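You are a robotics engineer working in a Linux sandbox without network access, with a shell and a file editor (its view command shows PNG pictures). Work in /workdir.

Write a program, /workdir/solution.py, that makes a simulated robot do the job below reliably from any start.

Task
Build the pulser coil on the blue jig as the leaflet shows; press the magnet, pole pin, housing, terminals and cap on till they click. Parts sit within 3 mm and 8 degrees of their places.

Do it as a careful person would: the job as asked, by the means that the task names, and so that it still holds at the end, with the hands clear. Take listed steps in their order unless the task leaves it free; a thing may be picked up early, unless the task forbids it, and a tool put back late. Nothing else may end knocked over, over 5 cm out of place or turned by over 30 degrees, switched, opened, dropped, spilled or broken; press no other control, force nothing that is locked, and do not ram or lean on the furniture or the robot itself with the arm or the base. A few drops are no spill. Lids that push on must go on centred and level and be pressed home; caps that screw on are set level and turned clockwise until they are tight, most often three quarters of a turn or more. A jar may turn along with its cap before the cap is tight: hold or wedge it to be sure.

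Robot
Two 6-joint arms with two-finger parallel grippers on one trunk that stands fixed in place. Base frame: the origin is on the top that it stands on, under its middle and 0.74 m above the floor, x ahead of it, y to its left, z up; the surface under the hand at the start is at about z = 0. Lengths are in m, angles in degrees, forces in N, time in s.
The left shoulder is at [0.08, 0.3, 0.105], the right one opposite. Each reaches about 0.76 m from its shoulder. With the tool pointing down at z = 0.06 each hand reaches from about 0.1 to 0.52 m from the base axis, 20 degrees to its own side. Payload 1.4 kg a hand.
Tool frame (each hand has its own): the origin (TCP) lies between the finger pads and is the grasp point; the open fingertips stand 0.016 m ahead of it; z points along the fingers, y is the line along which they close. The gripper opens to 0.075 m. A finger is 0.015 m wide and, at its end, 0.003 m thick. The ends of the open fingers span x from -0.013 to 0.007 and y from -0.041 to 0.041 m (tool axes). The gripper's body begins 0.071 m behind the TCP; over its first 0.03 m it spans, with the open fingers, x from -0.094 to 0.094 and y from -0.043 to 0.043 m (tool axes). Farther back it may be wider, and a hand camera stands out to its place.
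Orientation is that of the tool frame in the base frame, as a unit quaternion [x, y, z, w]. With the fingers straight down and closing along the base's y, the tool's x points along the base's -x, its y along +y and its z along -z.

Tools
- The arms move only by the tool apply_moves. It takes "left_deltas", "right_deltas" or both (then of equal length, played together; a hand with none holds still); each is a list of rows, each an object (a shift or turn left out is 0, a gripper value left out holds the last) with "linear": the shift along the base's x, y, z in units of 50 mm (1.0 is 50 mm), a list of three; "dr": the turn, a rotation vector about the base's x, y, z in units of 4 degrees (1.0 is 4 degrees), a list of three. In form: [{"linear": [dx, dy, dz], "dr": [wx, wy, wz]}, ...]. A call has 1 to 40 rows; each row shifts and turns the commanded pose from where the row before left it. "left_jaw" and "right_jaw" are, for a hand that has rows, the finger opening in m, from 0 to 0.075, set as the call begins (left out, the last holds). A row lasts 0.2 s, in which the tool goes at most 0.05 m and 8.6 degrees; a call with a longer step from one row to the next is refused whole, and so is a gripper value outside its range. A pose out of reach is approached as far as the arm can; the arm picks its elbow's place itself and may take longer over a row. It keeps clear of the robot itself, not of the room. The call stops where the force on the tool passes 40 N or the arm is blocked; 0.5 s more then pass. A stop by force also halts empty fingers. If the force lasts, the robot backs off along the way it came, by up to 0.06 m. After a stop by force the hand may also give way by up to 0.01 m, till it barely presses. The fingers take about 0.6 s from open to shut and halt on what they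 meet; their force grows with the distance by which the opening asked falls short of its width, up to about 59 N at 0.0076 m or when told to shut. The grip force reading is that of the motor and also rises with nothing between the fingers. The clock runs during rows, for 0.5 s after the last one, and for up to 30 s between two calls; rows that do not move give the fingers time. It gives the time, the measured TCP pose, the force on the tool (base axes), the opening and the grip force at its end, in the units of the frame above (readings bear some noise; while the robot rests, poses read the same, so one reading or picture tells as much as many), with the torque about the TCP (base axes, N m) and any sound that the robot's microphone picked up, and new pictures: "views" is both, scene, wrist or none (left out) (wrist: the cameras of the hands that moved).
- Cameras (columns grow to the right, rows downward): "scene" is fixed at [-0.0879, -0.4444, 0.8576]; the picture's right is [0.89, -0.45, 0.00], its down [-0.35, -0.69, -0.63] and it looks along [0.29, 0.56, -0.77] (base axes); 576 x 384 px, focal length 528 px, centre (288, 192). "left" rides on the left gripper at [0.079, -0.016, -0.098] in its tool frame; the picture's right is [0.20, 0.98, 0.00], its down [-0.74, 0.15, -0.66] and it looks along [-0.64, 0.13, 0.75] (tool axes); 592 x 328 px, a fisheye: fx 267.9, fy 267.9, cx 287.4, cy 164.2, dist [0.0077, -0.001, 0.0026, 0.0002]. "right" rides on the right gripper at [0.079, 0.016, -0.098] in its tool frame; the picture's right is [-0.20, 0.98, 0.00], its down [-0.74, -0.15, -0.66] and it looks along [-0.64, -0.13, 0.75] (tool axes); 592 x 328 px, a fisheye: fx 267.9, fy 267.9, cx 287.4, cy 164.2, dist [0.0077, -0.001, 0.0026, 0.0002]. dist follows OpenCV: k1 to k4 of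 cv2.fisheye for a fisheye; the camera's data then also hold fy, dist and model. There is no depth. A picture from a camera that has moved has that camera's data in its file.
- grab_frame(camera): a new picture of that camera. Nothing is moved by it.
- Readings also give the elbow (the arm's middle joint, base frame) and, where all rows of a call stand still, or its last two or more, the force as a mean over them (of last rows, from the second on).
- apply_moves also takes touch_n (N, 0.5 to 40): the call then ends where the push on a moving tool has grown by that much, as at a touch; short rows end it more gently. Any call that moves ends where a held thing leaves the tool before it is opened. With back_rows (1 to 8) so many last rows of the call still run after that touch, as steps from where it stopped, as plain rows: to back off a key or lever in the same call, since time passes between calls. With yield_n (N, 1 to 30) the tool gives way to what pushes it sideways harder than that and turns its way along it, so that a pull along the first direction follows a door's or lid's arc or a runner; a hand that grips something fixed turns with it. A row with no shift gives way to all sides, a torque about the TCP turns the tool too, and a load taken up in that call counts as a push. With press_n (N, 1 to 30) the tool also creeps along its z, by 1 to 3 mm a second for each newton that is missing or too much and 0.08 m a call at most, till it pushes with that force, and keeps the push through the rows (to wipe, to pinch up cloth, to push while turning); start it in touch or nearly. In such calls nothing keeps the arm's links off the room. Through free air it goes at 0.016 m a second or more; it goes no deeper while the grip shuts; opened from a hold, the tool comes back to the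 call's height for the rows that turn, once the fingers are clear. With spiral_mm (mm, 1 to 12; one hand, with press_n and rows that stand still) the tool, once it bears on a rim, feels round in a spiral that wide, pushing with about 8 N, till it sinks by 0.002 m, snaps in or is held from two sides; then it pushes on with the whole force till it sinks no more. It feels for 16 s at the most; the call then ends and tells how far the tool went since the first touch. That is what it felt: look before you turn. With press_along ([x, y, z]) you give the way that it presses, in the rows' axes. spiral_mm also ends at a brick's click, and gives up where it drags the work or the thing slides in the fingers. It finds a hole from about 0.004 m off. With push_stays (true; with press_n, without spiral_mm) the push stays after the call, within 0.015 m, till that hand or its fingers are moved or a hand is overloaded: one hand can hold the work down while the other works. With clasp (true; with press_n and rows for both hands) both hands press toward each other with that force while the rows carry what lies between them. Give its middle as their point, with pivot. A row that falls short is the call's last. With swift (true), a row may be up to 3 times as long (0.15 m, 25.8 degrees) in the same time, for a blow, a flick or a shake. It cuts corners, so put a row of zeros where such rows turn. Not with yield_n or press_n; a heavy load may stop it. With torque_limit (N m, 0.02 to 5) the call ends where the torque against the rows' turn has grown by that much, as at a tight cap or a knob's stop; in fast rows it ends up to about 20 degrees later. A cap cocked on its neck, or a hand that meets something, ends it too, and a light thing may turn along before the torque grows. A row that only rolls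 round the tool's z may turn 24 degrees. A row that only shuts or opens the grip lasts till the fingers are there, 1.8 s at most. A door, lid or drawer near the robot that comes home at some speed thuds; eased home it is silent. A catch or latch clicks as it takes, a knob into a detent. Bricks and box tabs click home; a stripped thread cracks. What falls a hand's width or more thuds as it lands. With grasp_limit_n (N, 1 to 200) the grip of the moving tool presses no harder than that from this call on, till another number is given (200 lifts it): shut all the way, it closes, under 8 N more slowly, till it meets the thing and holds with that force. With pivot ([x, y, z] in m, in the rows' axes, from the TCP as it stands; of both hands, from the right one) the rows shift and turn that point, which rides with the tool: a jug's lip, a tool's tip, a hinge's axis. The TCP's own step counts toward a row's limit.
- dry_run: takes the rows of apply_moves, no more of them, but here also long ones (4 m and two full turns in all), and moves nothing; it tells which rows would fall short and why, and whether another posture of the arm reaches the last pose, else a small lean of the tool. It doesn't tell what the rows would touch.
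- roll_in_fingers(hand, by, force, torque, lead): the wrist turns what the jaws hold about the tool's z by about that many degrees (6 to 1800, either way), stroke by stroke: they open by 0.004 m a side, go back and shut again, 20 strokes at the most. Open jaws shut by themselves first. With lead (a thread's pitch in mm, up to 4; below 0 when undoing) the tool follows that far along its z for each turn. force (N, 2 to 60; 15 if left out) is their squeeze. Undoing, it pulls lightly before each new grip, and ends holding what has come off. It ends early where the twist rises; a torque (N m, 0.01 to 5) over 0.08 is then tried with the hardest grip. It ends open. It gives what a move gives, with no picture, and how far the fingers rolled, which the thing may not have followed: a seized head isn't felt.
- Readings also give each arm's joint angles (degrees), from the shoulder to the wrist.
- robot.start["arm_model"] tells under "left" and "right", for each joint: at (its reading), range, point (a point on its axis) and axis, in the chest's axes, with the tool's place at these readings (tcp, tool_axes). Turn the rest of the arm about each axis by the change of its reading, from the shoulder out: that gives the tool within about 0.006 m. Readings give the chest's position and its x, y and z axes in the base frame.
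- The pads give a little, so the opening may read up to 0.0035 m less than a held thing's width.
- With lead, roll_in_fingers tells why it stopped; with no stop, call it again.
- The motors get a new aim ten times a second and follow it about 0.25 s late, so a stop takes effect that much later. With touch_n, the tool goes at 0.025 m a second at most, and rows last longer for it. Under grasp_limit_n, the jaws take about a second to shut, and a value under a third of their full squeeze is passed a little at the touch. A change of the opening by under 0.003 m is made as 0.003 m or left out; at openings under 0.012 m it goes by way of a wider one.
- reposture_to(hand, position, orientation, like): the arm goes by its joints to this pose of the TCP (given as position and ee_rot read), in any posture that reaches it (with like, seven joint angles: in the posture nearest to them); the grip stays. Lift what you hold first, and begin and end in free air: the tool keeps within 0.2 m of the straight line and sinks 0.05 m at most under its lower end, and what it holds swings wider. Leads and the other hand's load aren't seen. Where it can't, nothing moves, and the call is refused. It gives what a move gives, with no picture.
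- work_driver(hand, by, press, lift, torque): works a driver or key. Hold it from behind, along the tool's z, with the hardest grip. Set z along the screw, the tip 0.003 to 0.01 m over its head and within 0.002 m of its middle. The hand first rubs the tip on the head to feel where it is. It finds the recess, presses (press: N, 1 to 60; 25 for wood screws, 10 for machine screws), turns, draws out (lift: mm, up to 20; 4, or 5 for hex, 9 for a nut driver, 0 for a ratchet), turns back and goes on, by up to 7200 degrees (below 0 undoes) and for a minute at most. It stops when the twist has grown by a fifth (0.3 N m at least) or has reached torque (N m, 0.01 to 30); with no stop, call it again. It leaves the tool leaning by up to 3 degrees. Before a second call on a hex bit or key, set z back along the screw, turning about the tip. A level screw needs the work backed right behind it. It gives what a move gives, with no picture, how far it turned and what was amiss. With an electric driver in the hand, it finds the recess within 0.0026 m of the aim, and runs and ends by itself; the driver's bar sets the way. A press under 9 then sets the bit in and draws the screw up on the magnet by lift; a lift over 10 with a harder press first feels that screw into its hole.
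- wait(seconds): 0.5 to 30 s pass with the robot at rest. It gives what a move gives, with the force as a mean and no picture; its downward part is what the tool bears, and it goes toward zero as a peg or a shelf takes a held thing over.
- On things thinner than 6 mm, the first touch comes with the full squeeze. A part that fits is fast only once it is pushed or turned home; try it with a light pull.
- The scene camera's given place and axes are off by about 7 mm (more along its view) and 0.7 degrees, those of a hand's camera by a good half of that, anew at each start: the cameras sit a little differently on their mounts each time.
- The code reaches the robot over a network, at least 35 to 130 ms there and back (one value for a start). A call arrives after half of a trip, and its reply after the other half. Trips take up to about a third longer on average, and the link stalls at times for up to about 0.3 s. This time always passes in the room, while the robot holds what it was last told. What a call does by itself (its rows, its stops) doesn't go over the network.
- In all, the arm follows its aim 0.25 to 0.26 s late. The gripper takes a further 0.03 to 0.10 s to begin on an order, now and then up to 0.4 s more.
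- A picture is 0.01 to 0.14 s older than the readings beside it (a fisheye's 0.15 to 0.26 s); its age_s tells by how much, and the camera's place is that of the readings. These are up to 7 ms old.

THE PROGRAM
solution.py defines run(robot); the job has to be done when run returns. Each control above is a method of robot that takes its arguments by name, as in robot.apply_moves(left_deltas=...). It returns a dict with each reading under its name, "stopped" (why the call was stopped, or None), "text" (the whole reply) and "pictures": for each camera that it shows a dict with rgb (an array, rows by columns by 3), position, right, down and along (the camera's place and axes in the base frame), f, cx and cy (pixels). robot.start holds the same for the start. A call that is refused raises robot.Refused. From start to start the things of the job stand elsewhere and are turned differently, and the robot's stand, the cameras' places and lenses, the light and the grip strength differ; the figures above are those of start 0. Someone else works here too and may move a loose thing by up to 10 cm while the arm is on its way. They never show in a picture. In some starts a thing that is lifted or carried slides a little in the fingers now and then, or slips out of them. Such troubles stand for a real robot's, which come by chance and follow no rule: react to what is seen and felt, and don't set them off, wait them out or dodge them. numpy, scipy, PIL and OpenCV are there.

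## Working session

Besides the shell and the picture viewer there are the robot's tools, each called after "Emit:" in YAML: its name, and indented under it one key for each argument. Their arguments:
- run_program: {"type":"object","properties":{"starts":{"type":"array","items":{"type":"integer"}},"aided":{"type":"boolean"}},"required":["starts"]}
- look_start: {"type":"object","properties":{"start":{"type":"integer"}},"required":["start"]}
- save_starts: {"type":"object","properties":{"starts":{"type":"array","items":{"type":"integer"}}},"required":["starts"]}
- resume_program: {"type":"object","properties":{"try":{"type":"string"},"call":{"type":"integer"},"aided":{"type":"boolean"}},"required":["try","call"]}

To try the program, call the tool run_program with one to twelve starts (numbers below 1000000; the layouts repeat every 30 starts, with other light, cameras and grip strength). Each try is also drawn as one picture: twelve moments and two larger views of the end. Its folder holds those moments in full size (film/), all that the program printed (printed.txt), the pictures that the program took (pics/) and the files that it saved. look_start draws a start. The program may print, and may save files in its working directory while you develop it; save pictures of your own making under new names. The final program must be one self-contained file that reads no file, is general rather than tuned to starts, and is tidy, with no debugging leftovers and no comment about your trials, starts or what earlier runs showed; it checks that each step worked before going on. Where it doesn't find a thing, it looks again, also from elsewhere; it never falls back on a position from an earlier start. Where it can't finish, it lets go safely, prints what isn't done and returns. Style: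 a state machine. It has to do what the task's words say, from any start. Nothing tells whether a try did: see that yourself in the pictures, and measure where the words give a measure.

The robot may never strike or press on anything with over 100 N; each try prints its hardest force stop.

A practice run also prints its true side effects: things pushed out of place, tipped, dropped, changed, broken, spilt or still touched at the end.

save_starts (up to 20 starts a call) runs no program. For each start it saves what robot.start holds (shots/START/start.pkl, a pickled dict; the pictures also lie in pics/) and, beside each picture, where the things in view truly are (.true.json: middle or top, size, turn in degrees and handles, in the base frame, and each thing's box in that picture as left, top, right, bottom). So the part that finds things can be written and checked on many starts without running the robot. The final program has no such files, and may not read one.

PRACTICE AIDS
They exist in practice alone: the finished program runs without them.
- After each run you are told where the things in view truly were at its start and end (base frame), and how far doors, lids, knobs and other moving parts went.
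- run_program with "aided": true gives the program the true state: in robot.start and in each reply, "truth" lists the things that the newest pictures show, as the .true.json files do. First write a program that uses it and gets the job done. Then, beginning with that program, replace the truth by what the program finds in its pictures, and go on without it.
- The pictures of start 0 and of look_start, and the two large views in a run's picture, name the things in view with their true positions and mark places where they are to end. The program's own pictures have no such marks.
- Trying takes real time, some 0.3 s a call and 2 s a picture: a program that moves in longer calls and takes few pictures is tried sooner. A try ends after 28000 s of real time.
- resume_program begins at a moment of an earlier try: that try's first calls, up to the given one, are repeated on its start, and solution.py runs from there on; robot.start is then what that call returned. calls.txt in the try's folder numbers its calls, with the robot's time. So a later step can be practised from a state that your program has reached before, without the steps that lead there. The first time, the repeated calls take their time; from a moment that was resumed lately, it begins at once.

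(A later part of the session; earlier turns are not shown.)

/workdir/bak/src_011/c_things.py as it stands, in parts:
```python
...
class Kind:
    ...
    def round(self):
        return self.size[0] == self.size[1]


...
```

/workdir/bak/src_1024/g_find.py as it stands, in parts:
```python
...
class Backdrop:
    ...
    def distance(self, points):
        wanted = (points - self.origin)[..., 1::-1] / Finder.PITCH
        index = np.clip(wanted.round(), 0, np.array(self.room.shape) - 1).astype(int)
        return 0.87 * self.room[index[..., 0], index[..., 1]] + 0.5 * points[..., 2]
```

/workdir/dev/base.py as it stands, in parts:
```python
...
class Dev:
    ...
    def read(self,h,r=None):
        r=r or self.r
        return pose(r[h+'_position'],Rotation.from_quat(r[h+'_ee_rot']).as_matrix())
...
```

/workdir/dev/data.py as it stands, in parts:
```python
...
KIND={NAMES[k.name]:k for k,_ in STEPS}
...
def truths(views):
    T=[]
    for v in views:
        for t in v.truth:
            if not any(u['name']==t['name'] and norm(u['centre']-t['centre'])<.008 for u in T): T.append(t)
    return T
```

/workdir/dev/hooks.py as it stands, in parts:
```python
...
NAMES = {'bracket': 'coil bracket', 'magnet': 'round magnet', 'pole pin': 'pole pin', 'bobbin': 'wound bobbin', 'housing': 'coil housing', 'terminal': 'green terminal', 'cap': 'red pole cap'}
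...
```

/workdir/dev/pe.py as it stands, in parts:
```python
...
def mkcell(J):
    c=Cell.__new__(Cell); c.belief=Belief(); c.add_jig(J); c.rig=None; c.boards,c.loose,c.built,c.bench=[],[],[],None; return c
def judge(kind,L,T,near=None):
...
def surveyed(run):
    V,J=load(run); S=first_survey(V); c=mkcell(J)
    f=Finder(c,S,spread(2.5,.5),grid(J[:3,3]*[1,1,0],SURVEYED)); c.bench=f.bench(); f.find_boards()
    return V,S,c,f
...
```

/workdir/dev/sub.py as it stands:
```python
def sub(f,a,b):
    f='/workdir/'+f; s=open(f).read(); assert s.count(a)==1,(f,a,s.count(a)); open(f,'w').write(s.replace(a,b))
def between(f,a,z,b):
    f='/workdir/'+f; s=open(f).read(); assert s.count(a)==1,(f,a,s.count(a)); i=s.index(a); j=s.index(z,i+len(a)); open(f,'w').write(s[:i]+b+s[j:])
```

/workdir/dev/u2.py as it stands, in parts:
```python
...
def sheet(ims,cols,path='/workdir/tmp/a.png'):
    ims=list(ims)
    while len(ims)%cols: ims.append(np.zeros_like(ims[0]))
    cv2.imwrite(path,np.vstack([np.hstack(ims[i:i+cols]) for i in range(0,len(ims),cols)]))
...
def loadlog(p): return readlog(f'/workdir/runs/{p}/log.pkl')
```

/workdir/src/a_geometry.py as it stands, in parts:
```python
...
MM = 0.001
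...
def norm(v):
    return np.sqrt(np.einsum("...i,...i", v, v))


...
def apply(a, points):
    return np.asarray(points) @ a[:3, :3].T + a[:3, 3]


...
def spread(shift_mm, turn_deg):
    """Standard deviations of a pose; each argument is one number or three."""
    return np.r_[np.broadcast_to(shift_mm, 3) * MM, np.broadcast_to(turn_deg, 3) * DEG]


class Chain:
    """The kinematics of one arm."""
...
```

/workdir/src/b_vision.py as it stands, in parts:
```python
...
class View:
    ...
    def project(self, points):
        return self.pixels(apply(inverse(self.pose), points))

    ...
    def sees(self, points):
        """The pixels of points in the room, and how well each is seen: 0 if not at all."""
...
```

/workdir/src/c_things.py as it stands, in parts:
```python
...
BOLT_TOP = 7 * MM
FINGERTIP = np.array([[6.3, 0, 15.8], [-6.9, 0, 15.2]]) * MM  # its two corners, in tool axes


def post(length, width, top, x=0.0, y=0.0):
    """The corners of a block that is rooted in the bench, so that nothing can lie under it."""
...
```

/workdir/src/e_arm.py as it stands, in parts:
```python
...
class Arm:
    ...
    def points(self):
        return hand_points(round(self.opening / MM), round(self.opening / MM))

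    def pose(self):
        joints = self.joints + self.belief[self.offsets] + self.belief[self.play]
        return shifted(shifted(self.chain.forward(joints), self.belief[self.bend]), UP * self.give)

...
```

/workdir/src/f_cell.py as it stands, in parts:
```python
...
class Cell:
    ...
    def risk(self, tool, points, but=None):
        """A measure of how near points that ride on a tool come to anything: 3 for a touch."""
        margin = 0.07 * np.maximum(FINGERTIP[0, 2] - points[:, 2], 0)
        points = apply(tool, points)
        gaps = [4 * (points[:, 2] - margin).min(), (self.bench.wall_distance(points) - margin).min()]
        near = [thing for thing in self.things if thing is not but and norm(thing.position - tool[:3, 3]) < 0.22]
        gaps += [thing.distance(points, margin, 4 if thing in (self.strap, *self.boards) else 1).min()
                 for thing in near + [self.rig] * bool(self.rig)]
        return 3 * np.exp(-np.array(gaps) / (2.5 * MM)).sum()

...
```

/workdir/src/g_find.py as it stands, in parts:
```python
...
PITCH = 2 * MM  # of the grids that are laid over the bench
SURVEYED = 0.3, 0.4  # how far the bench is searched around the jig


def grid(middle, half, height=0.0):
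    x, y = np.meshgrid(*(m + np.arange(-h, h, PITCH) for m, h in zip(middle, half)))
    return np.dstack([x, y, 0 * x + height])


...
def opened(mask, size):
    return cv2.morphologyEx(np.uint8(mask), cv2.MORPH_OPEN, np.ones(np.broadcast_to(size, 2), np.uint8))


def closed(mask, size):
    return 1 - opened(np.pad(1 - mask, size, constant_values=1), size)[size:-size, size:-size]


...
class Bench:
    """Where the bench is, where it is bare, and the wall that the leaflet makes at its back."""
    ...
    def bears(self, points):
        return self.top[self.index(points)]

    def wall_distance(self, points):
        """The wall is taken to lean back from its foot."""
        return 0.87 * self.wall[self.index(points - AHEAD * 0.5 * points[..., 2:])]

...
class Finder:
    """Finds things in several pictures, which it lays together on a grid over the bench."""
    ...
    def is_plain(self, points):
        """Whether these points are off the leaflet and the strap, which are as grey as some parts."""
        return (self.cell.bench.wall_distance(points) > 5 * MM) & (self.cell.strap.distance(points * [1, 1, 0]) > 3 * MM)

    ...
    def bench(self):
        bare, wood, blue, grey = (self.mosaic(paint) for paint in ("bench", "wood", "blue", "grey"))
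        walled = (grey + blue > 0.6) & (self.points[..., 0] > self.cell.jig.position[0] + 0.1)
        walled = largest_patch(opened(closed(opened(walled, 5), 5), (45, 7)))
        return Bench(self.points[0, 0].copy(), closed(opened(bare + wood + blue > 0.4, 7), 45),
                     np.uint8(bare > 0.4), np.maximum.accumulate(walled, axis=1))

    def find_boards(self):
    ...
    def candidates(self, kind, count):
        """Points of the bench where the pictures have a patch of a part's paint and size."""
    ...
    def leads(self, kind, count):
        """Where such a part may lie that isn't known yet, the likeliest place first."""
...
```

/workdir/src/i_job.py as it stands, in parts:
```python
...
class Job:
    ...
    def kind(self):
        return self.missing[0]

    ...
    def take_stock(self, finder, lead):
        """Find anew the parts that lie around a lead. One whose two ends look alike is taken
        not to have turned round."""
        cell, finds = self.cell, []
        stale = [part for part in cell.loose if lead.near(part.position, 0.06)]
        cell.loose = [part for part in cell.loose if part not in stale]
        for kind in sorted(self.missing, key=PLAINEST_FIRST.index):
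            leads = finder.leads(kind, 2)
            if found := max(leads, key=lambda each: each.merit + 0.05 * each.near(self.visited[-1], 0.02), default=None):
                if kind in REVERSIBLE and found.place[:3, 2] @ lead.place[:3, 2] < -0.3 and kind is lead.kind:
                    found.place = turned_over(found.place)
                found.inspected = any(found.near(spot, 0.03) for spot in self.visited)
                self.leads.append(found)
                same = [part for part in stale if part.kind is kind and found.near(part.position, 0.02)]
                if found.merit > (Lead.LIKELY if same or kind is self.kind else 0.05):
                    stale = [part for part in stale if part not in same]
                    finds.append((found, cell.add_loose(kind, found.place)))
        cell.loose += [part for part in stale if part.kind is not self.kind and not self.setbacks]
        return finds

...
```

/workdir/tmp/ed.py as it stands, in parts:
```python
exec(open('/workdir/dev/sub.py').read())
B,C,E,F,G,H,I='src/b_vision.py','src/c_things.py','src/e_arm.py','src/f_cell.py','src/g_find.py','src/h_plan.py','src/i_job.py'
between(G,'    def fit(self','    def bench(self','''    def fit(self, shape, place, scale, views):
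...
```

View /workdir/runs/019_start115/film.png

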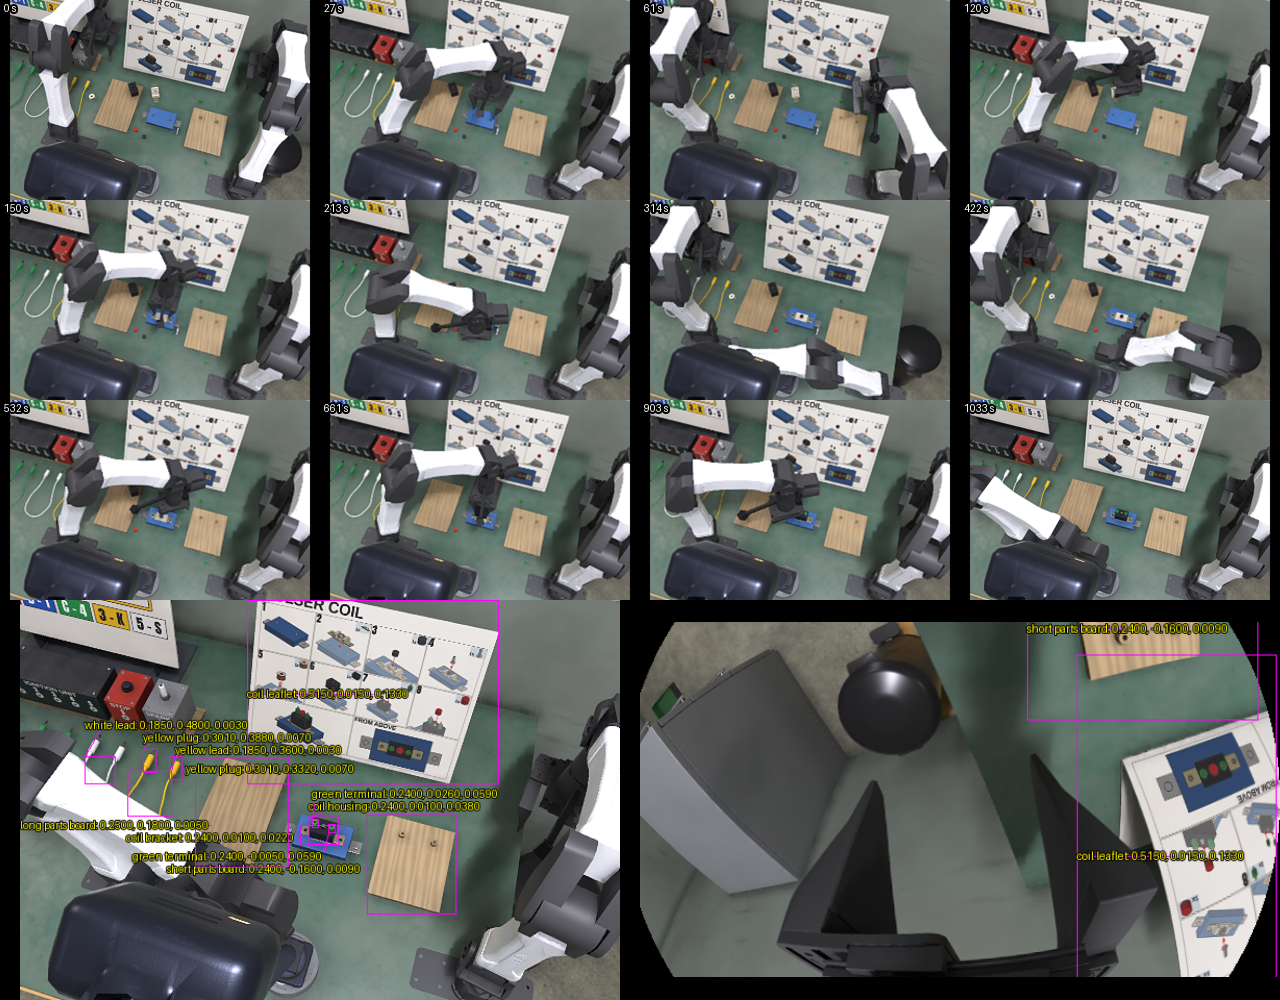

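```bash
cd /workdir && cat > tmp/t13.py <<'EOF'
import sys; runs=sys.argv[1:]; sys.argv=['x']
exec(open('/workdir/dev/pe.py').read())
def job(run):
    V,S,c,f=surveyed(run); L=loadlog(run)[0][2]
    feet=[Chain(L['arm_model'][n],np.array(L['chest position'])).foot for n in ('left','right')]; print(run,np.array(feet)*1e3,L['chest position'],L['chest axes'])
    P=grid((0.08,0),(.14,.4),.005); tot=0; w=0
    for v in S:
        px,s=v.sees(P); s=s**3; tot=tot+cv2.remap(v.rgb,px,None,1)*s[...,None]; w=w+s[...,None]
    im=np.uint8(255*(tot/(w+1e-6)/255)**.7)[...,::-1].copy()
    t=np.uint8(c.bench.bears(P)); im[(cv2.morphologyEx(t,cv2.MORPH_GRADIENT,np.ones((2,2)))>0)]=(0,0,255)
    m=(norm(P[...,:2])<.045)
    for ft in feet: m|=(np.abs(P-ft)[...,:2]<[.036,.1]).all(-1)
    im[(cv2.morphologyEx(np.uint8(m),cv2.MORPH_GRADIENT,np.ones((2,2)))>0)]=(0,255,255)
    return cv2.resize(np.ascontiguousarray(im.transpose(1,0,2)[::-1,::-1]),None,fx=1.9,fy=1.9)
with Pool(2) as P: sheet(P.map(job,runs),2)
EOF
python3 tmp/t13.py 019_start91 019_start94 019_start105 019_start115 018_start75 018_start61
```

```text
019_start94 [[  60.  300.    0.]
 [  60. -300.    0.]] [0.0001, -0.0001, 0.1051] [[1.0, 0.0, 0.0], [0.0, 1.0, 0.0], [0.0, 0.0, 1.0]]
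019_start105 [[  60.  300.    0.]
 [  60. -300.    0.]] [-0.0001, -0.0001, 0.105] [[1.0, 0.0, 0.0], [0.0, 1.0, 0.0], [0.0, 0.0, 1.0]]
018_start61 [[  60.  300.    0.]
 [  60. -300.    0.]] [-0.0, -0.0, 0.1052] [[1.0, 0.0, 0.0], [0.0, 1.0, 0.0], [0.0, 0.0, 1.0]]
019_start91 [[  60.  300.    0.]
 [  60. -300.    0.]] [-0.0, -0.0, 0.1049] [[1.0, 0.0, 0.0], [0.0, 1.0, 0.0], [0.0, 0.0, 1.0]]
019_start115 [[  60.  300.    0.]
 [  60. -300.    0.]] [-0.0001, 0.0001, 0.1051] [[1.0, 0.0, 0.0], [0.0, 1.0, 0.0], [0.0, 0.0, 1.0]]
018_start75 [[  60.  300.    0.]
 [  60. -300.    0.]] [0.0003, -0.0, 0.105] [[1.0, 0.0, 0.0], [0.0, 1.0, 0.0], [0.0, 0.0, 1.0]]
```

View /workdir/tmp/a.png

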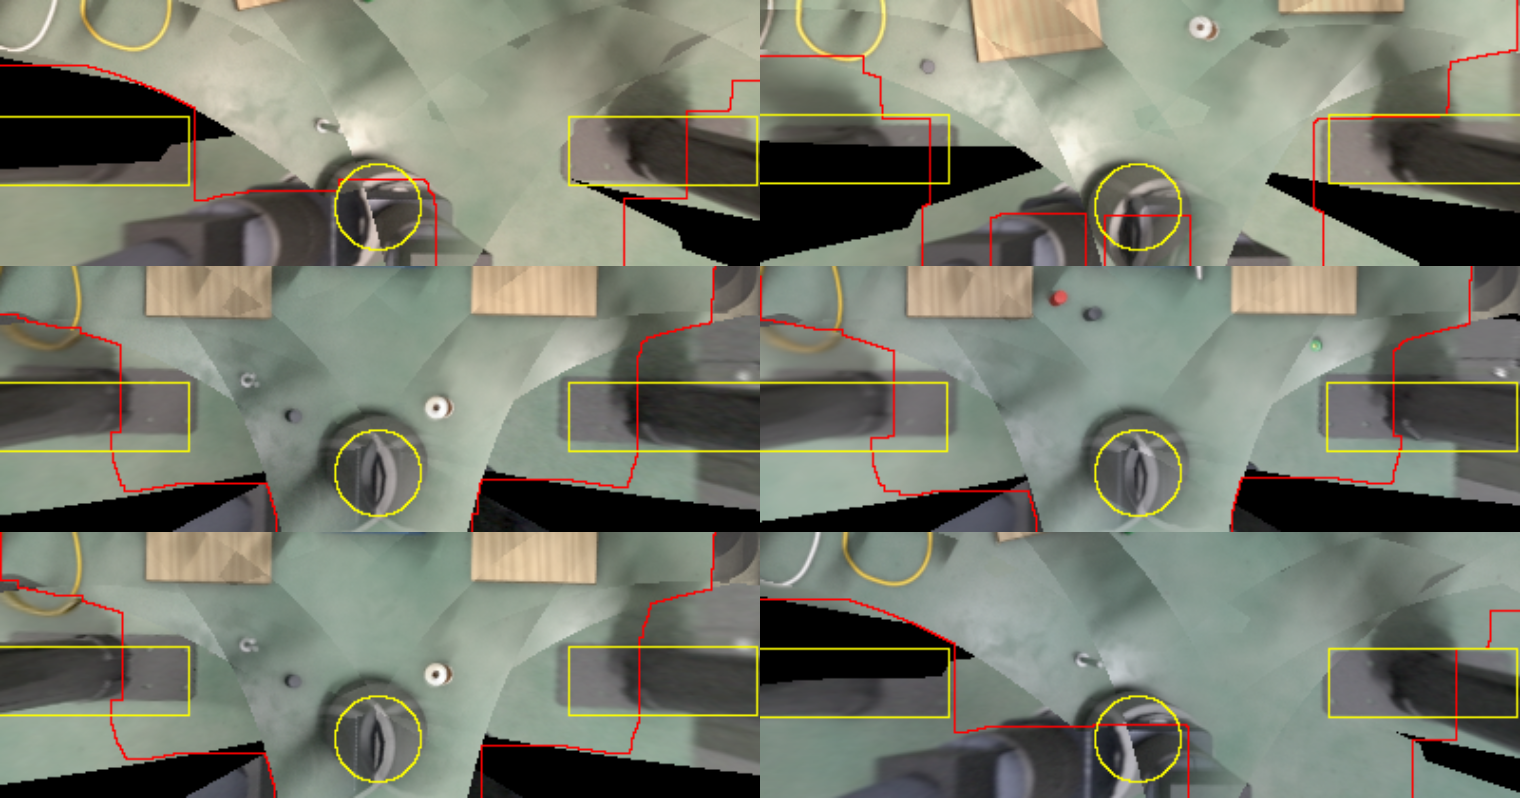

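```bash
cd /workdir && python3 - <<'EOF'
exec(open('dev/sub.py').read())
sub('src/g_find.py','''        return Bench(self.points[0, 0].copy(), closed(opened(bare + wood + blue > 0.4, 7), 45),
                     np.uint8(bare > 0.4), np.maximum.accumulate(walled, axis=1))
''','''        top = closed(opened(bare + wood + blue > 0.4, 7), 45) & (norm(self.points) > TRUNK_FOOT)
        for arm in self.cell.arms:
            top &= (np.abs(self.points - arm.chain.foot)[..., :2] > ARM_FOOT).any(-1)
        return Bench(self.points[0, 0].copy(), top, np.uint8(bare > 0.4), np.maximum.accumulate(walled, axis=1))
''')
sub('src/g_find.py','''SURVEYED = 0.3, 0.4  # how far the bench is searched around the jig
''','''SURVEYED = 0.3, 0.4  # how far the bench is searched around the jig
TRUNK_FOOT, ARM_FOOT = 0.06, (0.05, 0.11)  # how far the robot's own feet reach from their middles
''')
sub('src/g_find.py','''        """Whether these points are off the leaflet and the strap, which are as grey as some parts."""
        return (self.cell.bench.wall_distance(points) > 5 * MM) & (self.cell.strap.distance(points * [1, 1, 0]) > 3 * MM)''','''        """Whether these points are on the bench but off the strap, which is as grey as some parts."""
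        return self.cell.bench.bears(points) & (self.cell.strap.distance(points * [1, 1, 0]) > 3 * MM)''')
sub('dev/pe.py',"c.rig=None;","c.rig=None; from types import SimpleNamespace as N; c.arms=[N(chain=N(foot=np.array([.06,y,0]))) for y in (-.3,.3)];")
EOF
dev/q 019_start94 66 66; dev/q 019_start94 109 210 dry_run; echo; dev/q 019_start105 66 66;  dev/q 019_start105 250 345 dry_run
```

```text
[66] boards 2 rig [111 316 216 716]
[66] lead cap 0.52 [111 5 6] t0
[66] lead terminal 0.27 [97 -222 12] t0
[66] lead terminal 0.29 [64 -8 12] t0
[66] lead bracket 0.14 [82 246 11] t9
[66] lead housing 0.36 [132 -150 15] t0
[66] lead bobbin 0.10 [-98 -27 7] t0
[66] lead magnet 0.18 [-139 261 5] t0
[66] lead pole pin 0.11 [113 48 12] t0 -0.09 [-266 113 5] t100 h119
[66] == INSPECT bracket
[109] bracket ok 0.58 at [-0.7 -0.4 22.3] t2.9 true [0 0 22] 0
[109] == INSPECT magnet
[127] == INSPECT magnet
[127] !!! setback it isn't in sight
[127] == RECOVER magnet
[128] == SURVEY magnet
[166] boards 2 rig [110 318 215 718]
[166] lead cap 0.52 [113 6 6] t0
[166] lead terminal 0.25 [97 -222 12] t0
[166] lead terminal 0.23 [64 -8 12] t0
[166] lead housing 0.36 [132 -151 15] t0
[166] lead bobbin 0.15 [-98 -28 7] t0
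[166] lead magnet 0.25 [-140 262 5] t0
[166] lead pole pin 0.05 [112 50 12] t0 -0.10 [106 20 5] t100 h-49
[166] == INSPECT magnet
[204] lead housing 0.20 [-216 278 15] t0
[204] lead magnet 0.27 [-139 262 5] t0
[204] == GRASP magnet

[66] boards 2 rig [121 311 226 711]
[66] lead cap 0.49 [60 80 6] t0
[66] lead terminal 0.22 [119 -148 12] t0
[66] lead terminal 0.25 [139 -50 12] t0
[66] lead bracket 0.17 [66 232 15] t0
[66] lead housing 0.29 [120 86 20] t13
[66] lead bobbin 0.16 [-181 -70 7] t0
[66] lead magnet 0.16 [-191 83 5] t0
[66] lead pole pin 0.11 [-153 131 12] t0 -0.08 [-205 203 5] t100 h117
[66] == INSPECT bracket
[250] bracket ok 0.63 at [-0.2 -0.1 21.7] t0.2 true [0 -0 22] 0
[250] pole pin ok 0.51 at [-0.1 -0.2 45.2] t0.0 true [0 -0 46] 0
[250] == INSPECT bobbin
[272] lead housing -0.11 [-186 -2 15] t90 h-97
[272] == INSPECT bobbin
[272] !!! setback it isn't in sight
[272] == RECOVER bobbin
[273] == SURVEY bobbin
[313] boards 2 rig [118 310 223 710]
[313] lead cap 0.48 [59 82 6] t0
[313] lead terminal 0.28 [118 -149 12] t0
[313] lead terminal 0.25 [139 -49 12] t0
[313] lead housing 0.28 [115 84 20] t14
[313] lead bobbin 0.15 [-183 -70 6] t0
[313] == INSPECT bobbin
[341] lead bobbin 0.29 [-182 -70 7] t0
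[341] == GRASP bobbin
[345] plan left at [69.6 -63.4 6.5] t0 lean 0 heading -75 32 cost 1.24 risk 0.08 seat heading -47
```

```bash
cd /workdir && cat > tmp/t14.py <<'EOF'
import sys; A=sys.argv[1:]; sys.argv=['x']
exec(open('/workdir/dev/pe.py').read())
ims=[]
for a in A:
    run,lo,hi=a.split(':'); V,S,c,f=surveyed(run); vs=[v for v in V if int(lo)<v.n<=int(hi)]; kind=KIND[NAMES[vs[0].kind]]
    t=[t for t in truths(vs+S) if t['name']==NAMES[kind.name]][0]; print(run,[(v.n,v.hand,(v.pose[:3,3]*1e3).round(),v.project(t['centre'])) for v in vs],t['centre']*1e3,t['tilt'])
    f=Finder(c,vs,spread(1.5,.3),grid(t['centre'],(.07,.07)))
    print([(p*1e3).round() for p in f.candidates(kind,4)],[(round(l.merit*100),(l.place[:3,3]*1e3).round(),(l.place[2,:3]*10).round()) for l in f.leads(kind,2)])
    ims+=[np.ascontiguousarray(v.rgb[::-1,::-1,::-1]) for v in vs]
sheet(ims,2)
EOF
python3 tmp/t14.py 019_start94:109:127 019_start105:250:272 019_start91:336:342 019_start91:361:370
```

```text
019_start94 [(120, 'right', array([210., 123., 126.]), array([291.,  97.])), (127, 'left', array([ 44., 235., 140.]), array([285., 112.]))] [153. 217.   5.] 0
[array([171., 285.,   0.]), array([145., 223.,   0.]), array([151., 217.,   0.]), array([139., 233.,   0.])] [(17, array([146., 223.,   5.]), array([ 0.,  0., 10.])), (-49, array([182., 274.,   5.]), array([-0.,  0., 10.]))]
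019_start105 [(253, 'left', array([  8.,  26., 139.]), array([286., 118.])), (272, 'right', array([ 147., -142.,  140.]), array([292., 105.]))] [ 73. -68.   7.] 0
[array([ 75., -58.,   0.]), array([ 61., -26.,   0.]), array([ 69., -36.,   0.]), array([ 59., -66.,   0.])] [(-23, array([ 78., -68.,  11.]), array([-0., 10.,  0.])), (-33, array([ 65., -20.,  11.]), array([-0., 10.,  0.]))]
019_start91 [(339, 'right', array([ 199., -310.,  157.]), array([296., 103.])), (342, 'right', array([ 166., -395.,  158.]), array([297., 107.]))] [ 275. -381.   23.] 90
[array([ 289., -389.,    0.]), array([ 263., -379.,    9.]), array([ 303., -413.,    0.]), array([ 317., -389.,    0.])] [(7, array([ 271., -386.,   22.]), array([-10.,   0.,   0.]))]
019_start91 [(364, 'right', array([ 239., -287.,  157.]), array([302.,  99.])), (367, 'right', array([ 175., -349.,  157.]), array([304., 108.])), (370, 'right', array([ 295., -283.,  157.]), array([293.,  94.]))] [ 280. -380.   23.] 90
[array([ 280., -392.,    0.]), array([ 280., -420.,    0.]), array([ 266., -368.,    9.]), array([ 304., -406.,    0.])] [(8, array([ 277., -385.,   22.]), array([-10.,  -0.,   0.]))]
```

View /workdir/tmp/a.png

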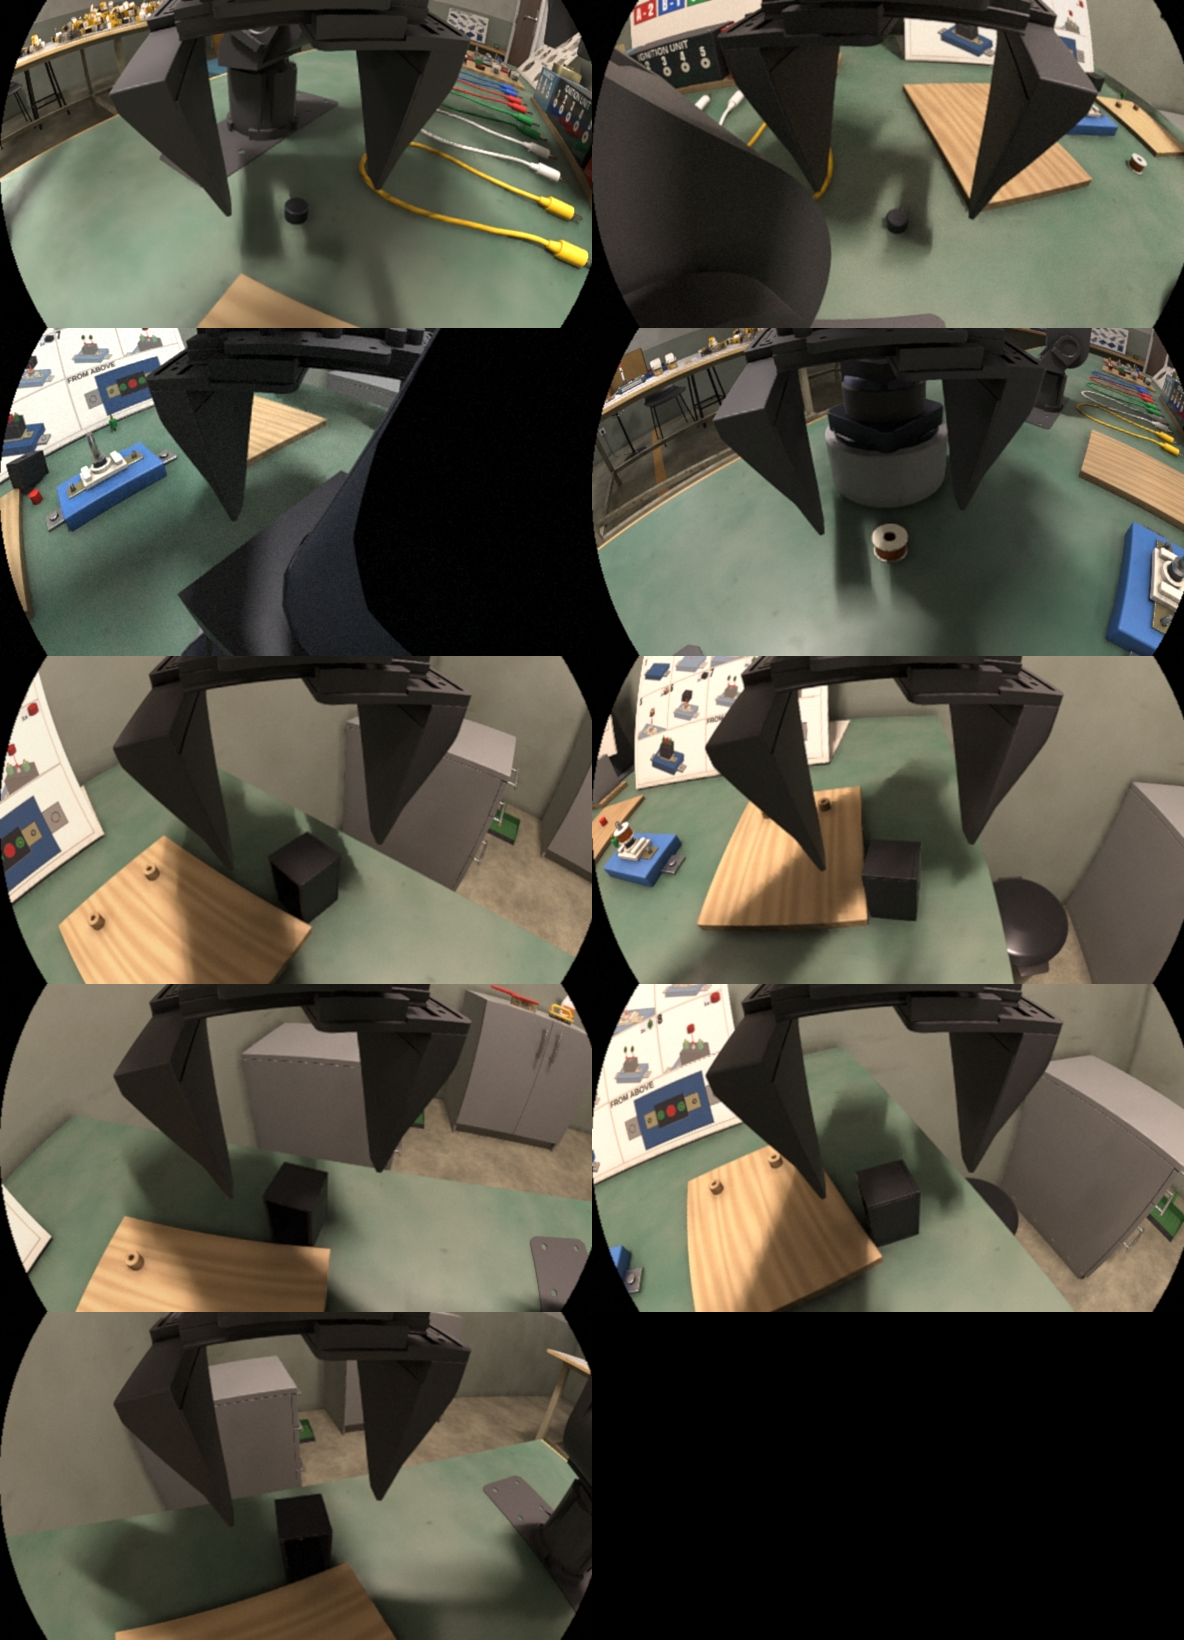

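```bash
cd /workdir && python3 - <<'EOF'
exec(open('dev/sub.py').read())
sub('src/g_find.py','''TRUNK_FOOT, ARM_FOOT = 0.06, (0.05, 0.11)  # how far the robot's own feet reach from their middles
''','')
sub('src/c_things.py','''  # its two corners, in tool axes
''','''  # its two corners, in tool axes
HAND_CAMERA = np.array([79, 0, -98]) * MM
TRUNK_FOOT, ARM_FOOT = 0.06, (0.05, 0.11)  # how far the robot's own feet reach from their middles
''')
sub('src/f_cell.py','''(self.bench.wall_distance(points) - margin).min()]
''','''(self.bench.wall_distance(points) - margin).min(),
                norm(apply(tool, HAND_CAMERA)[:2]) - TRUNK_FOOT]
''')
sub('src/i_job.py','leads = finder.leads(kind, 2)','leads = finder.leads(kind, 4 if kind is self.kind else 2)')
EOF
dev/q 019_start104 183 429 "dry_run\|jig\|bracket\|push 1[07]\|push 23" | cut -c1-110
```

```text
[183] lowered off [0.1 -0.2 -0.3] F4.
[183] == PRESS magnet
[185] push 1 off [0.6 0.1 -0.6] F0.3
[185] == RELEASE magnet
[187] == CHECK magnet
[188] magnet ok 0.65 at [-1.8 0.5 27.9] t0.0 true [0 -0 28] 0
[188] == INSPECT pole pin
[194] lead pole pin 0.05 [16 163 22] t0
[194] == GRASP pole pin
[196] plan left at [352.8 165.9 21.5] t0 lean 0 heading -30 17 cost 0.38 risk 0.00 seat heading -47
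[199] pole pin ok 0.49 at [15.3 163 21.5] t0.0 true [11 162 22] 0
[204] pole pin ok 0.44 at [15.1 163.2 21.4] t0.0 true [11 162 22] 0
[208] floor True tips [9.6 10.2] [1.2 -0.4 6] 6.80
[216] grip 5.50 50.6 
[216] == CARRY pole pin
[219] pole pin ok 0.59 at [1.7 -0.9 59.8] t0.6 true [3 -1 60] 1
[219] pole pin ok 0.69 at [2.1 -1.4 59.6] t0.9 true [3 -1 60] 1
[223] lowered off [0.8 -0.1 1.7] F5.6
[224] pole pin ok 0.83 at [-1.2 -1.3 45.6] t0.8 true [-1 -0 47] 3
[224] == INSERT pole pin
[229] lowered off [0.7 -1.3 0.4] F5.3
[230] pole pin ok 0.84 at [-1.1 -1.8 45.4] t0.4 true [-1 -0 47] 2
[233] lowered off [1 -0.6 -0] F3.3
[234] pole pin ok 0.81 at [-0.9 -1.5 45.3] t0.3 true [-1 -0 47] 2
[237] lowered off [0.7 -0.1 0] F3.7
[238] pole pin ok 0.74 at [-0.8 -1 45.4] t0.8 true [-1 1 47] 3
[241] lowered off [-2.3 1.6 -1.2] F3.9
[242] pole pin ok 0.68 at [-4.1 1 43.8] t1.8 true [-5 3 46] 3
[244] lowered off [-0.7 1.6 -1.2] F5.2
[245] pole pin ok 0.56 at [-2.7 1.5 44.1] t1.4 true [-3 4 46] 4
[248] lowered off [0.8 -1.6 -0.1] F6.1
[249] pole pin ok 0.83 at [-0.2 -1.3 45] t0.1 true [-1 1 47] 6
[249] == PRESS pole pin
[253] push 29 off [0.9 1.2 -3.3] F28.3
[254] push 1 off [1.1 -1.6 -0] F-0.2
[254] == INSERT pole pin
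[257] lowered off [1.9 -0.6 -0.3] F5.7
[258] pole pin ok 0.78 at [-0.2 -1 44.9] t0.1 true [-1 1 47] 6
[261] lowered off [1.3 -1 -0.3] F3.7
[262] pole pin ok 0.76 at [-0.2 -1 44.9] t0.1 true [-1 1 47] 6
[265] lowered off [-0.2 2 -1.2] F4.6
[266] pole pin ok 0.78 at [-2 2.2 44.1] t0.6 true [-3 4 46] 6
[269] lowered off [-1 0.3 -0.5] F4.8
[270] pole pin ok 0.65 at [-1.6 1.6 44.9] t0.2 true [-2 4 47] 7
[274] lowered off [0.8 -1.6 -0.6] F5.3
[275] pole pin ok 0.87 at [-0.3 -1 44.6] t0.1 true [-1 1 47] 7
[275] == PRESS pole pin
[279] push 29 off [1 1.8 -3.5] F27.1
[280] push 1 off [1.5 -1.3 -0.6] F1.2
[280] == INSERT pole pin
[283] lowered off [1.9 -0.5 -0.2] F4.3
[284] pole pin ok 0.83 at [-0.3 -0.8 44.9] t0.5 true [-1 1 47] 7
[287] lowered off [-0 -2 -0.8] F5.3
[288] pole pin ok 0.75 at [-0.4 -0.8 44.8] t0.4 true [-1 1 47] 8
[291] lowered off [-1 1.7 -1.5] F5.2
[292] pole pin ok 0.50 at [-2.7 1.9 43.8] t0.9 true [-4 4 46] 7
[295] lowered off [-0.5 1.2 -0.8] F6.6
[296] pole pin ok 0.82 at [-2.2 1.2 44.5] t0.4 true [-3 3 47] 7
[296] == PRESS pole pin
[300] push 29 off [-2 2.9 -4.2] F27.8
[301] push 1 off [-1.1 0.7 -1.8] F0.3
[301] == INSERT pole pin
[304] lowered off [1.2 -2 -0.7] F5.
[305] pole pin ok 0.65 at [-0.1 -1.7 44.4] t0.2 true [-1 1 47] 8
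[308] lowered off [1.2 -0.7 -1.3] F5.3
[309] pole pin ok 0.81 at [-0 -0.8 44.3] t0.5 true [-1 1 47] 8
[312] lowered off [0.8 -1.6 -0.7] F6.1
[313] pole pin ok 0.69 at [-0.2 -0.9 44.5] t0.4 true [-1 1 47] 8
[316] lowered off [-0.7 2.4 -1.9] F5.6
[317] pole pin ok 0.56 at [-2.8 2.2 43.7] t0.8 true [-4 4 46] 7
[320] lowered off [-0.8 0.7 -0.8] F7.3
[321] pole pin ok 0.75 at [-2 1.3 44.4] t0.5 true [-3 4 47] 8
[324] lowered off [0.8 -1.7 -1.1] F5.4
[325] pole pin ok 0.72 at [0.2 -0.9 44.3] t0.5 true [-1 1 47] 9
[328] lowered off [0.1 0.7 -1.2] F5.4
[329] pole pin ok 0.73 at [-1.1 1.1 44.2] t0.3 true [-3 3 47] 8
[332] lowered off [-1.5 1.8 -2.1] F5.5
[333] pole pin ok 0.53 at [-2.4 2.6 43.7] t0.1 true [-4 5 46] 8
[333] == PRESS pole pin
[337] push 29 off [-2.4 5 -4.9] F28.3
[338] push 1 off [-0.5 2.7 -2.2] F0.2
[338] == INSERT pole pin
[341] lowered off [1.3 -2 -0.9] F4.9
[342] pole pin ok 0.76 at [0.5 -1 44.5] t0.4 true [-1 1 47] 9
[342] == PRESS pole pin
[346] push 29 off [1 2.3 -6.5] F27.2
[347] push 1 off [2.2 -1 -0.9] F1.4
[347] == INSERT pole pin
[350] lowered off [2.4 -0.7 -1.3] F6.1
[351] pole pin ok 0.79 at [0.8 -0.6 44.4] t1.1 true [-1 2 47] 9
[355] lowered off [0.6 -2.1 -1] F6.4
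[356] pole pin out of view
[359] lowered off [1.1 -1.4 -0.4] F3.6
[360] pole pin ok 0.75 at [0.4 -0.9 44.8] t0.3 true [-1 2 47] 9
[360] == PRESS pole pin
[364] push 29 off [1 2 -5.3] F26.7
[365] push 1 off [1.7 -1.5 -1] F2.9
[365] !!! setback it doesn't click
[365] == RECOVER pole pin
[367] == SET_DOWN pole pin
[371] floor True tips [8.8 11.7] [-0.1 0.4 7.2] 7.20
[374] == INSPECT pole pin
[383] lead pole pin 0.04 [-92 36 12] t0 -0.08 [-5 60 8] t100 h5
[383] == GRASP pole pin
[387] plan right at [244.4 39.4 12.5] t0 lean 0 heading 75 17 cost 0.74 risk 0.00 seat heading 43
[390] pole pin ok 0.38 at [-92.4 37.5 12.5] t0.0 true [-92 33 13] 0
[396] pole pin ok 0.42 at [-92.7 37.3 12.5] t0.0 true [-92 33 13] 0
[400] floor True tips [2.6 3.4] [1.2 1.5 4.3] 7.50
[408] grip 5.50 51.4 
[408] == CARRY pole pin
[411] pole pin ok 0.68 at [-4.6 2 55.5] t1.5 true [-3 2 55] 0
[411] pole pin ok 0.68 at [-4.5 2 55.5] t1.5 true [-3 2 55] 0
[416] lowered off [-0.8 0.8 1.8] F4.2
[417] pole pin ok 0.69 at [0.3 1.1 46] t1.1 true [1 -0 47] 2
[417] == INSERT pole pin
[422] lowered off [0.3 0.1 1.1] F5.8
[423] pole pin ok 0.63 at [-0.8 0.9 46.2] t0.5 true [-1 -0 47] 1
[423] == PRESS pole pin
[425] ## heard: snap
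[426] push 1 off [0.2 0.3 -0.8] F1.
[426] == RELEASE pole pin
[428] == CHECK pole pin
[429] pole pin ok 0.41 at [-0.8 0.7 45.3] t0.0 true [0 -0 46] 0
[429] == INSPECT bobbin
```

```bash
cd /workdir && dev/tr 019_start104 218 276 | cut -c1-90
```

```text
218 l cmd [ -11.1 -161.5   16.1] 16 went [  -7.6 -161.5   23.2] F [-0.4  0.3  0.5] w 5.5 t
220 l cmd [-1.8  1.6 -6.9] 3 went [ -1.5   1.9 -11.9] F [ 1.9 -2.8  1. ] w 5.5 t 317.9
221 l cmd [-2.  -0.5  1.9] 2 went [-2.8 -0.1  1.1] F [ 0.1  0.4 -0.5] w 5.5 t 318.8
222 l cmd [  0.    0.  -10.7] 6 went [ 0.3 -1.1 -2.4] F [ 1.8 -1.8  5.3] w 5.5 t 320.6
223 l cmd [ 0.   0.  -2.4] 2 went [ 0.7  0.7 -0.4] F [0.9 0.3 5.6] w 5.5 t 321.6
225 l cmd [-0.3  0.7 13.5] 6 went [-1.3  0.2  6.3] F [-0.1  0.2 -0.2] w 5.5 t 323.8
226 l cmd [ 0.5  0.6 -0.6] 2 went [ 0.2  0.  -0.4] F [ 0.   0.2 -0.4] w 5.5 t 324.7
227 l cmd [ 0.3  0.6 -0.3] 2 went [ 0.2 -0.5 -0.1] F [ 0.6 -0.8  0.2] w 5.5 t 325.7
228 l cmd [ 0.   0.  -7.2] 4 went [ 0.9  0.1 -5.2] F [ 1.8 -0.8  1.7] w 5.5 t 327.1
229 l cmd [ 0.   0.  -5.2] 3 went [-0.1  0.  -0.3] F [ 1.3 -1.   5.3] w 5.5 t 328.3
231 l cmd [-0.4  0.8 10.7] 5 went [-0.7  1.1  2.6] F [-0.5 -0.5  0.2] w 5.5 t 330.1
232 l cmd [ 0.   0.  -8.4] 5 went [ 1.1 -0.7 -2.5] F [ 0.5 -1.3  3. ] w 5.5 t 331.7
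233 l cmd [ 0.   0.  -2.5] 2 went [ 0.   0.  -0.2] F [-0.3  0.8  3.3] w 5.5 t 332.6
235 l cmd [-0.5  0.8 10.8] 5 went [-0.9  1.   2.4] F [0.6 0.4 0.7] w 5.5 t 334.6
236 l cmd [ 0.   0.  -8.6] 5 went [ 0.6  0.  -2.3] F [ 1.  -0.2  3.3] w 5.5 t 336.1
237 l cmd [ 0.   0.  -2.3] 2 went [ 0.1 -0.1 -0.1] F [ 0.1 -0.8  3.7] w 5.5 t 337.1
239 l cmd [-0.4  1.2 10.9] 5 went [-3.   1.7  0.4] F [ 2.  -1.  -1.3] w 5.5 t 339.0
240 l cmd [  0.    0.  -10.6] 6 went [-0.1  0.6 -1.8] F [-0.5  0.4  3.3] w 5.5 t 340.8
241 l cmd [ 0.  0. -2.] 2 went [0.  0.1 0.1] F [0.3 0.  3.9] w 5.5 t 341.8
243 l cmd [ 1.3 -0.7 11.2] 5 went [ 0.  -0.4  0.7] F [-0.5  0.8 -0.9] w 5.5 t 343.7
244 l cmd [  0.    0.  -10.2] 6 went [ 1.4  1.1 -0.5] F [ 1.5 -1.3  5.2] w 5.5 t 345.5
246 l cmd [ 1.4 -1.4 10.4] 5 went [ 1.4 -3.3  2. ] F [-0.3 -0.2 -0.2] w 5.5 t 347.3
247 l cmd [ 0.   0.  -8.9] 5 went [ 0.8  1.  -0.9] F [ 1.5 -1.3  4.4] w 5.5 t 348.9
248 l cmd [ 0.  0. -2.] 2 went [-0.7 -0.4 -0.4] F [ 0.6 -0.6  6.1] w 5.5 t 349.9
250 l cmd [ -2.6   5.2 -16.6] 6 went [ 0.2  0.2 -1. ] F [-0.4  1.2  9.2] w 5.5 t 352.0
251 l cmd [ -2.9   4.5 -17.1] 6 went [ 0.1  0.  -1.4] F [-0.7  0.1 17.1] w 5.5 t 353.8
252 l cmd [ -3.    4.3 -14.4] 5 went [ 0.4  0.7 -0.5] F [ 1.3 -0.6 22.1] w 5.5 t 355.3
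253 l cmd [ -3.4   4.7 -14.1] 5 went [-1.   1.4 -2. ] F [ 0.5 -1.  28.3] w 5.5 t 356.9
254 l cmd [ 12.2 -18.6  67.9] 19 went [ 0.3 -2.6  5.8] F [-1.4  1.2 -0.2] w 5.5 t 361.3
255 l cmd [-1.1  2.   6.9] 4 went [0.5 0.8 1.4] F [ 2.9 -3.4  0.5] w 5.5 t 362.7
256 l cmd [ 0.   0.  -9.6] 5 went [-0.4 -0.3 -2.3] F [-0.2  0.5  4.1] w 5.5 t 364.3
257 l cmd [ 0.   0.  -2.3] 2 went [0.5 0.5 0. ] F [ 0.5 -1.4  5.7] w 5.5 t 365.3
259 l cmd [-1.4  0.1 11. ] 5 went [-0.8  0.2  2.3] F [ 0.4 -1.4 -0.2] w 5.5 t 367.1
260 l cmd [ 0.   0.  -8.7] 5 went [ 0.1 -0.6 -1.7] F [ 0.4 -0.6  3.3] w 5.5 t 368.7
261 l cmd [ 0.  0. -2.] 2 went [ 0.5  0.5 -0.5] F [-1.2  0.   3.7] w 5.5 t 369.7
263 l cmd [-0.2  1.2 10.8] 5 went [-1.5  2.2  2.8] F [ 0.  -0.1  0.5] w 5.5 t 371.5
264 l cmd [ 0.   0.  -8.2] 5 went [-0.8 -0.2 -3.2] F [ 1.7 -1.8  2.5] w 5.5 t 373.2
265 l cmd [ 0.   0.  -3.2] 2 went [ 0.6  0.9 -0.4] F [ 0.9 -0.6  4.6] w 5.5 t 374.2
267 l cmd [-0.5 -1.1 10.5] 5 went [-1.3 -0.3  2.6] F [-0.4  0.1 -0.8] w 5.5 t 375.9
268 l cmd [ 0.   0.  -8.3] 5 went [ 0.7 -1.  -1.4] F [ 1.3 -1.4  3.1] w 5.5 t 377.5
269 l cmd [ 0.  0. -2.] 2 went [-0.1 -0.2 -0.6] F [ 0.5 -0.2  4.8] w 5.5 t 378.5
271 l cmd [ 0.5 -2.  11. ] 5 went [-0.2 -1.3  3.9] F [0.2 0.4 0.2] w 5.5 t 380.4
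272 l cmd [ 0.   0.  -7.1] 4 went [ 1.  -1.4 -3.1] F [ 2.1 -1.7  2.3] w 5.5 t 381.8
273 l cmd [ 0.   0.  -3.1] 2 went [ 0.5  0.5 -1. ] F [ 0.9 -1.   5.1] w 5.5 t 382.8
274 l cmd [ 0.  0. -2.] 2 went [-0.3 -0.4 -0.1] F [ 0.6 -0.6  5.3] w 5.5 t 383.8
276 l cmd [ -2.3   5.7 -16.4] 6 went [ 0.5  0.7 -0.7] F [-0.8  0.1  9.8] w 5.5 t 385.9
```

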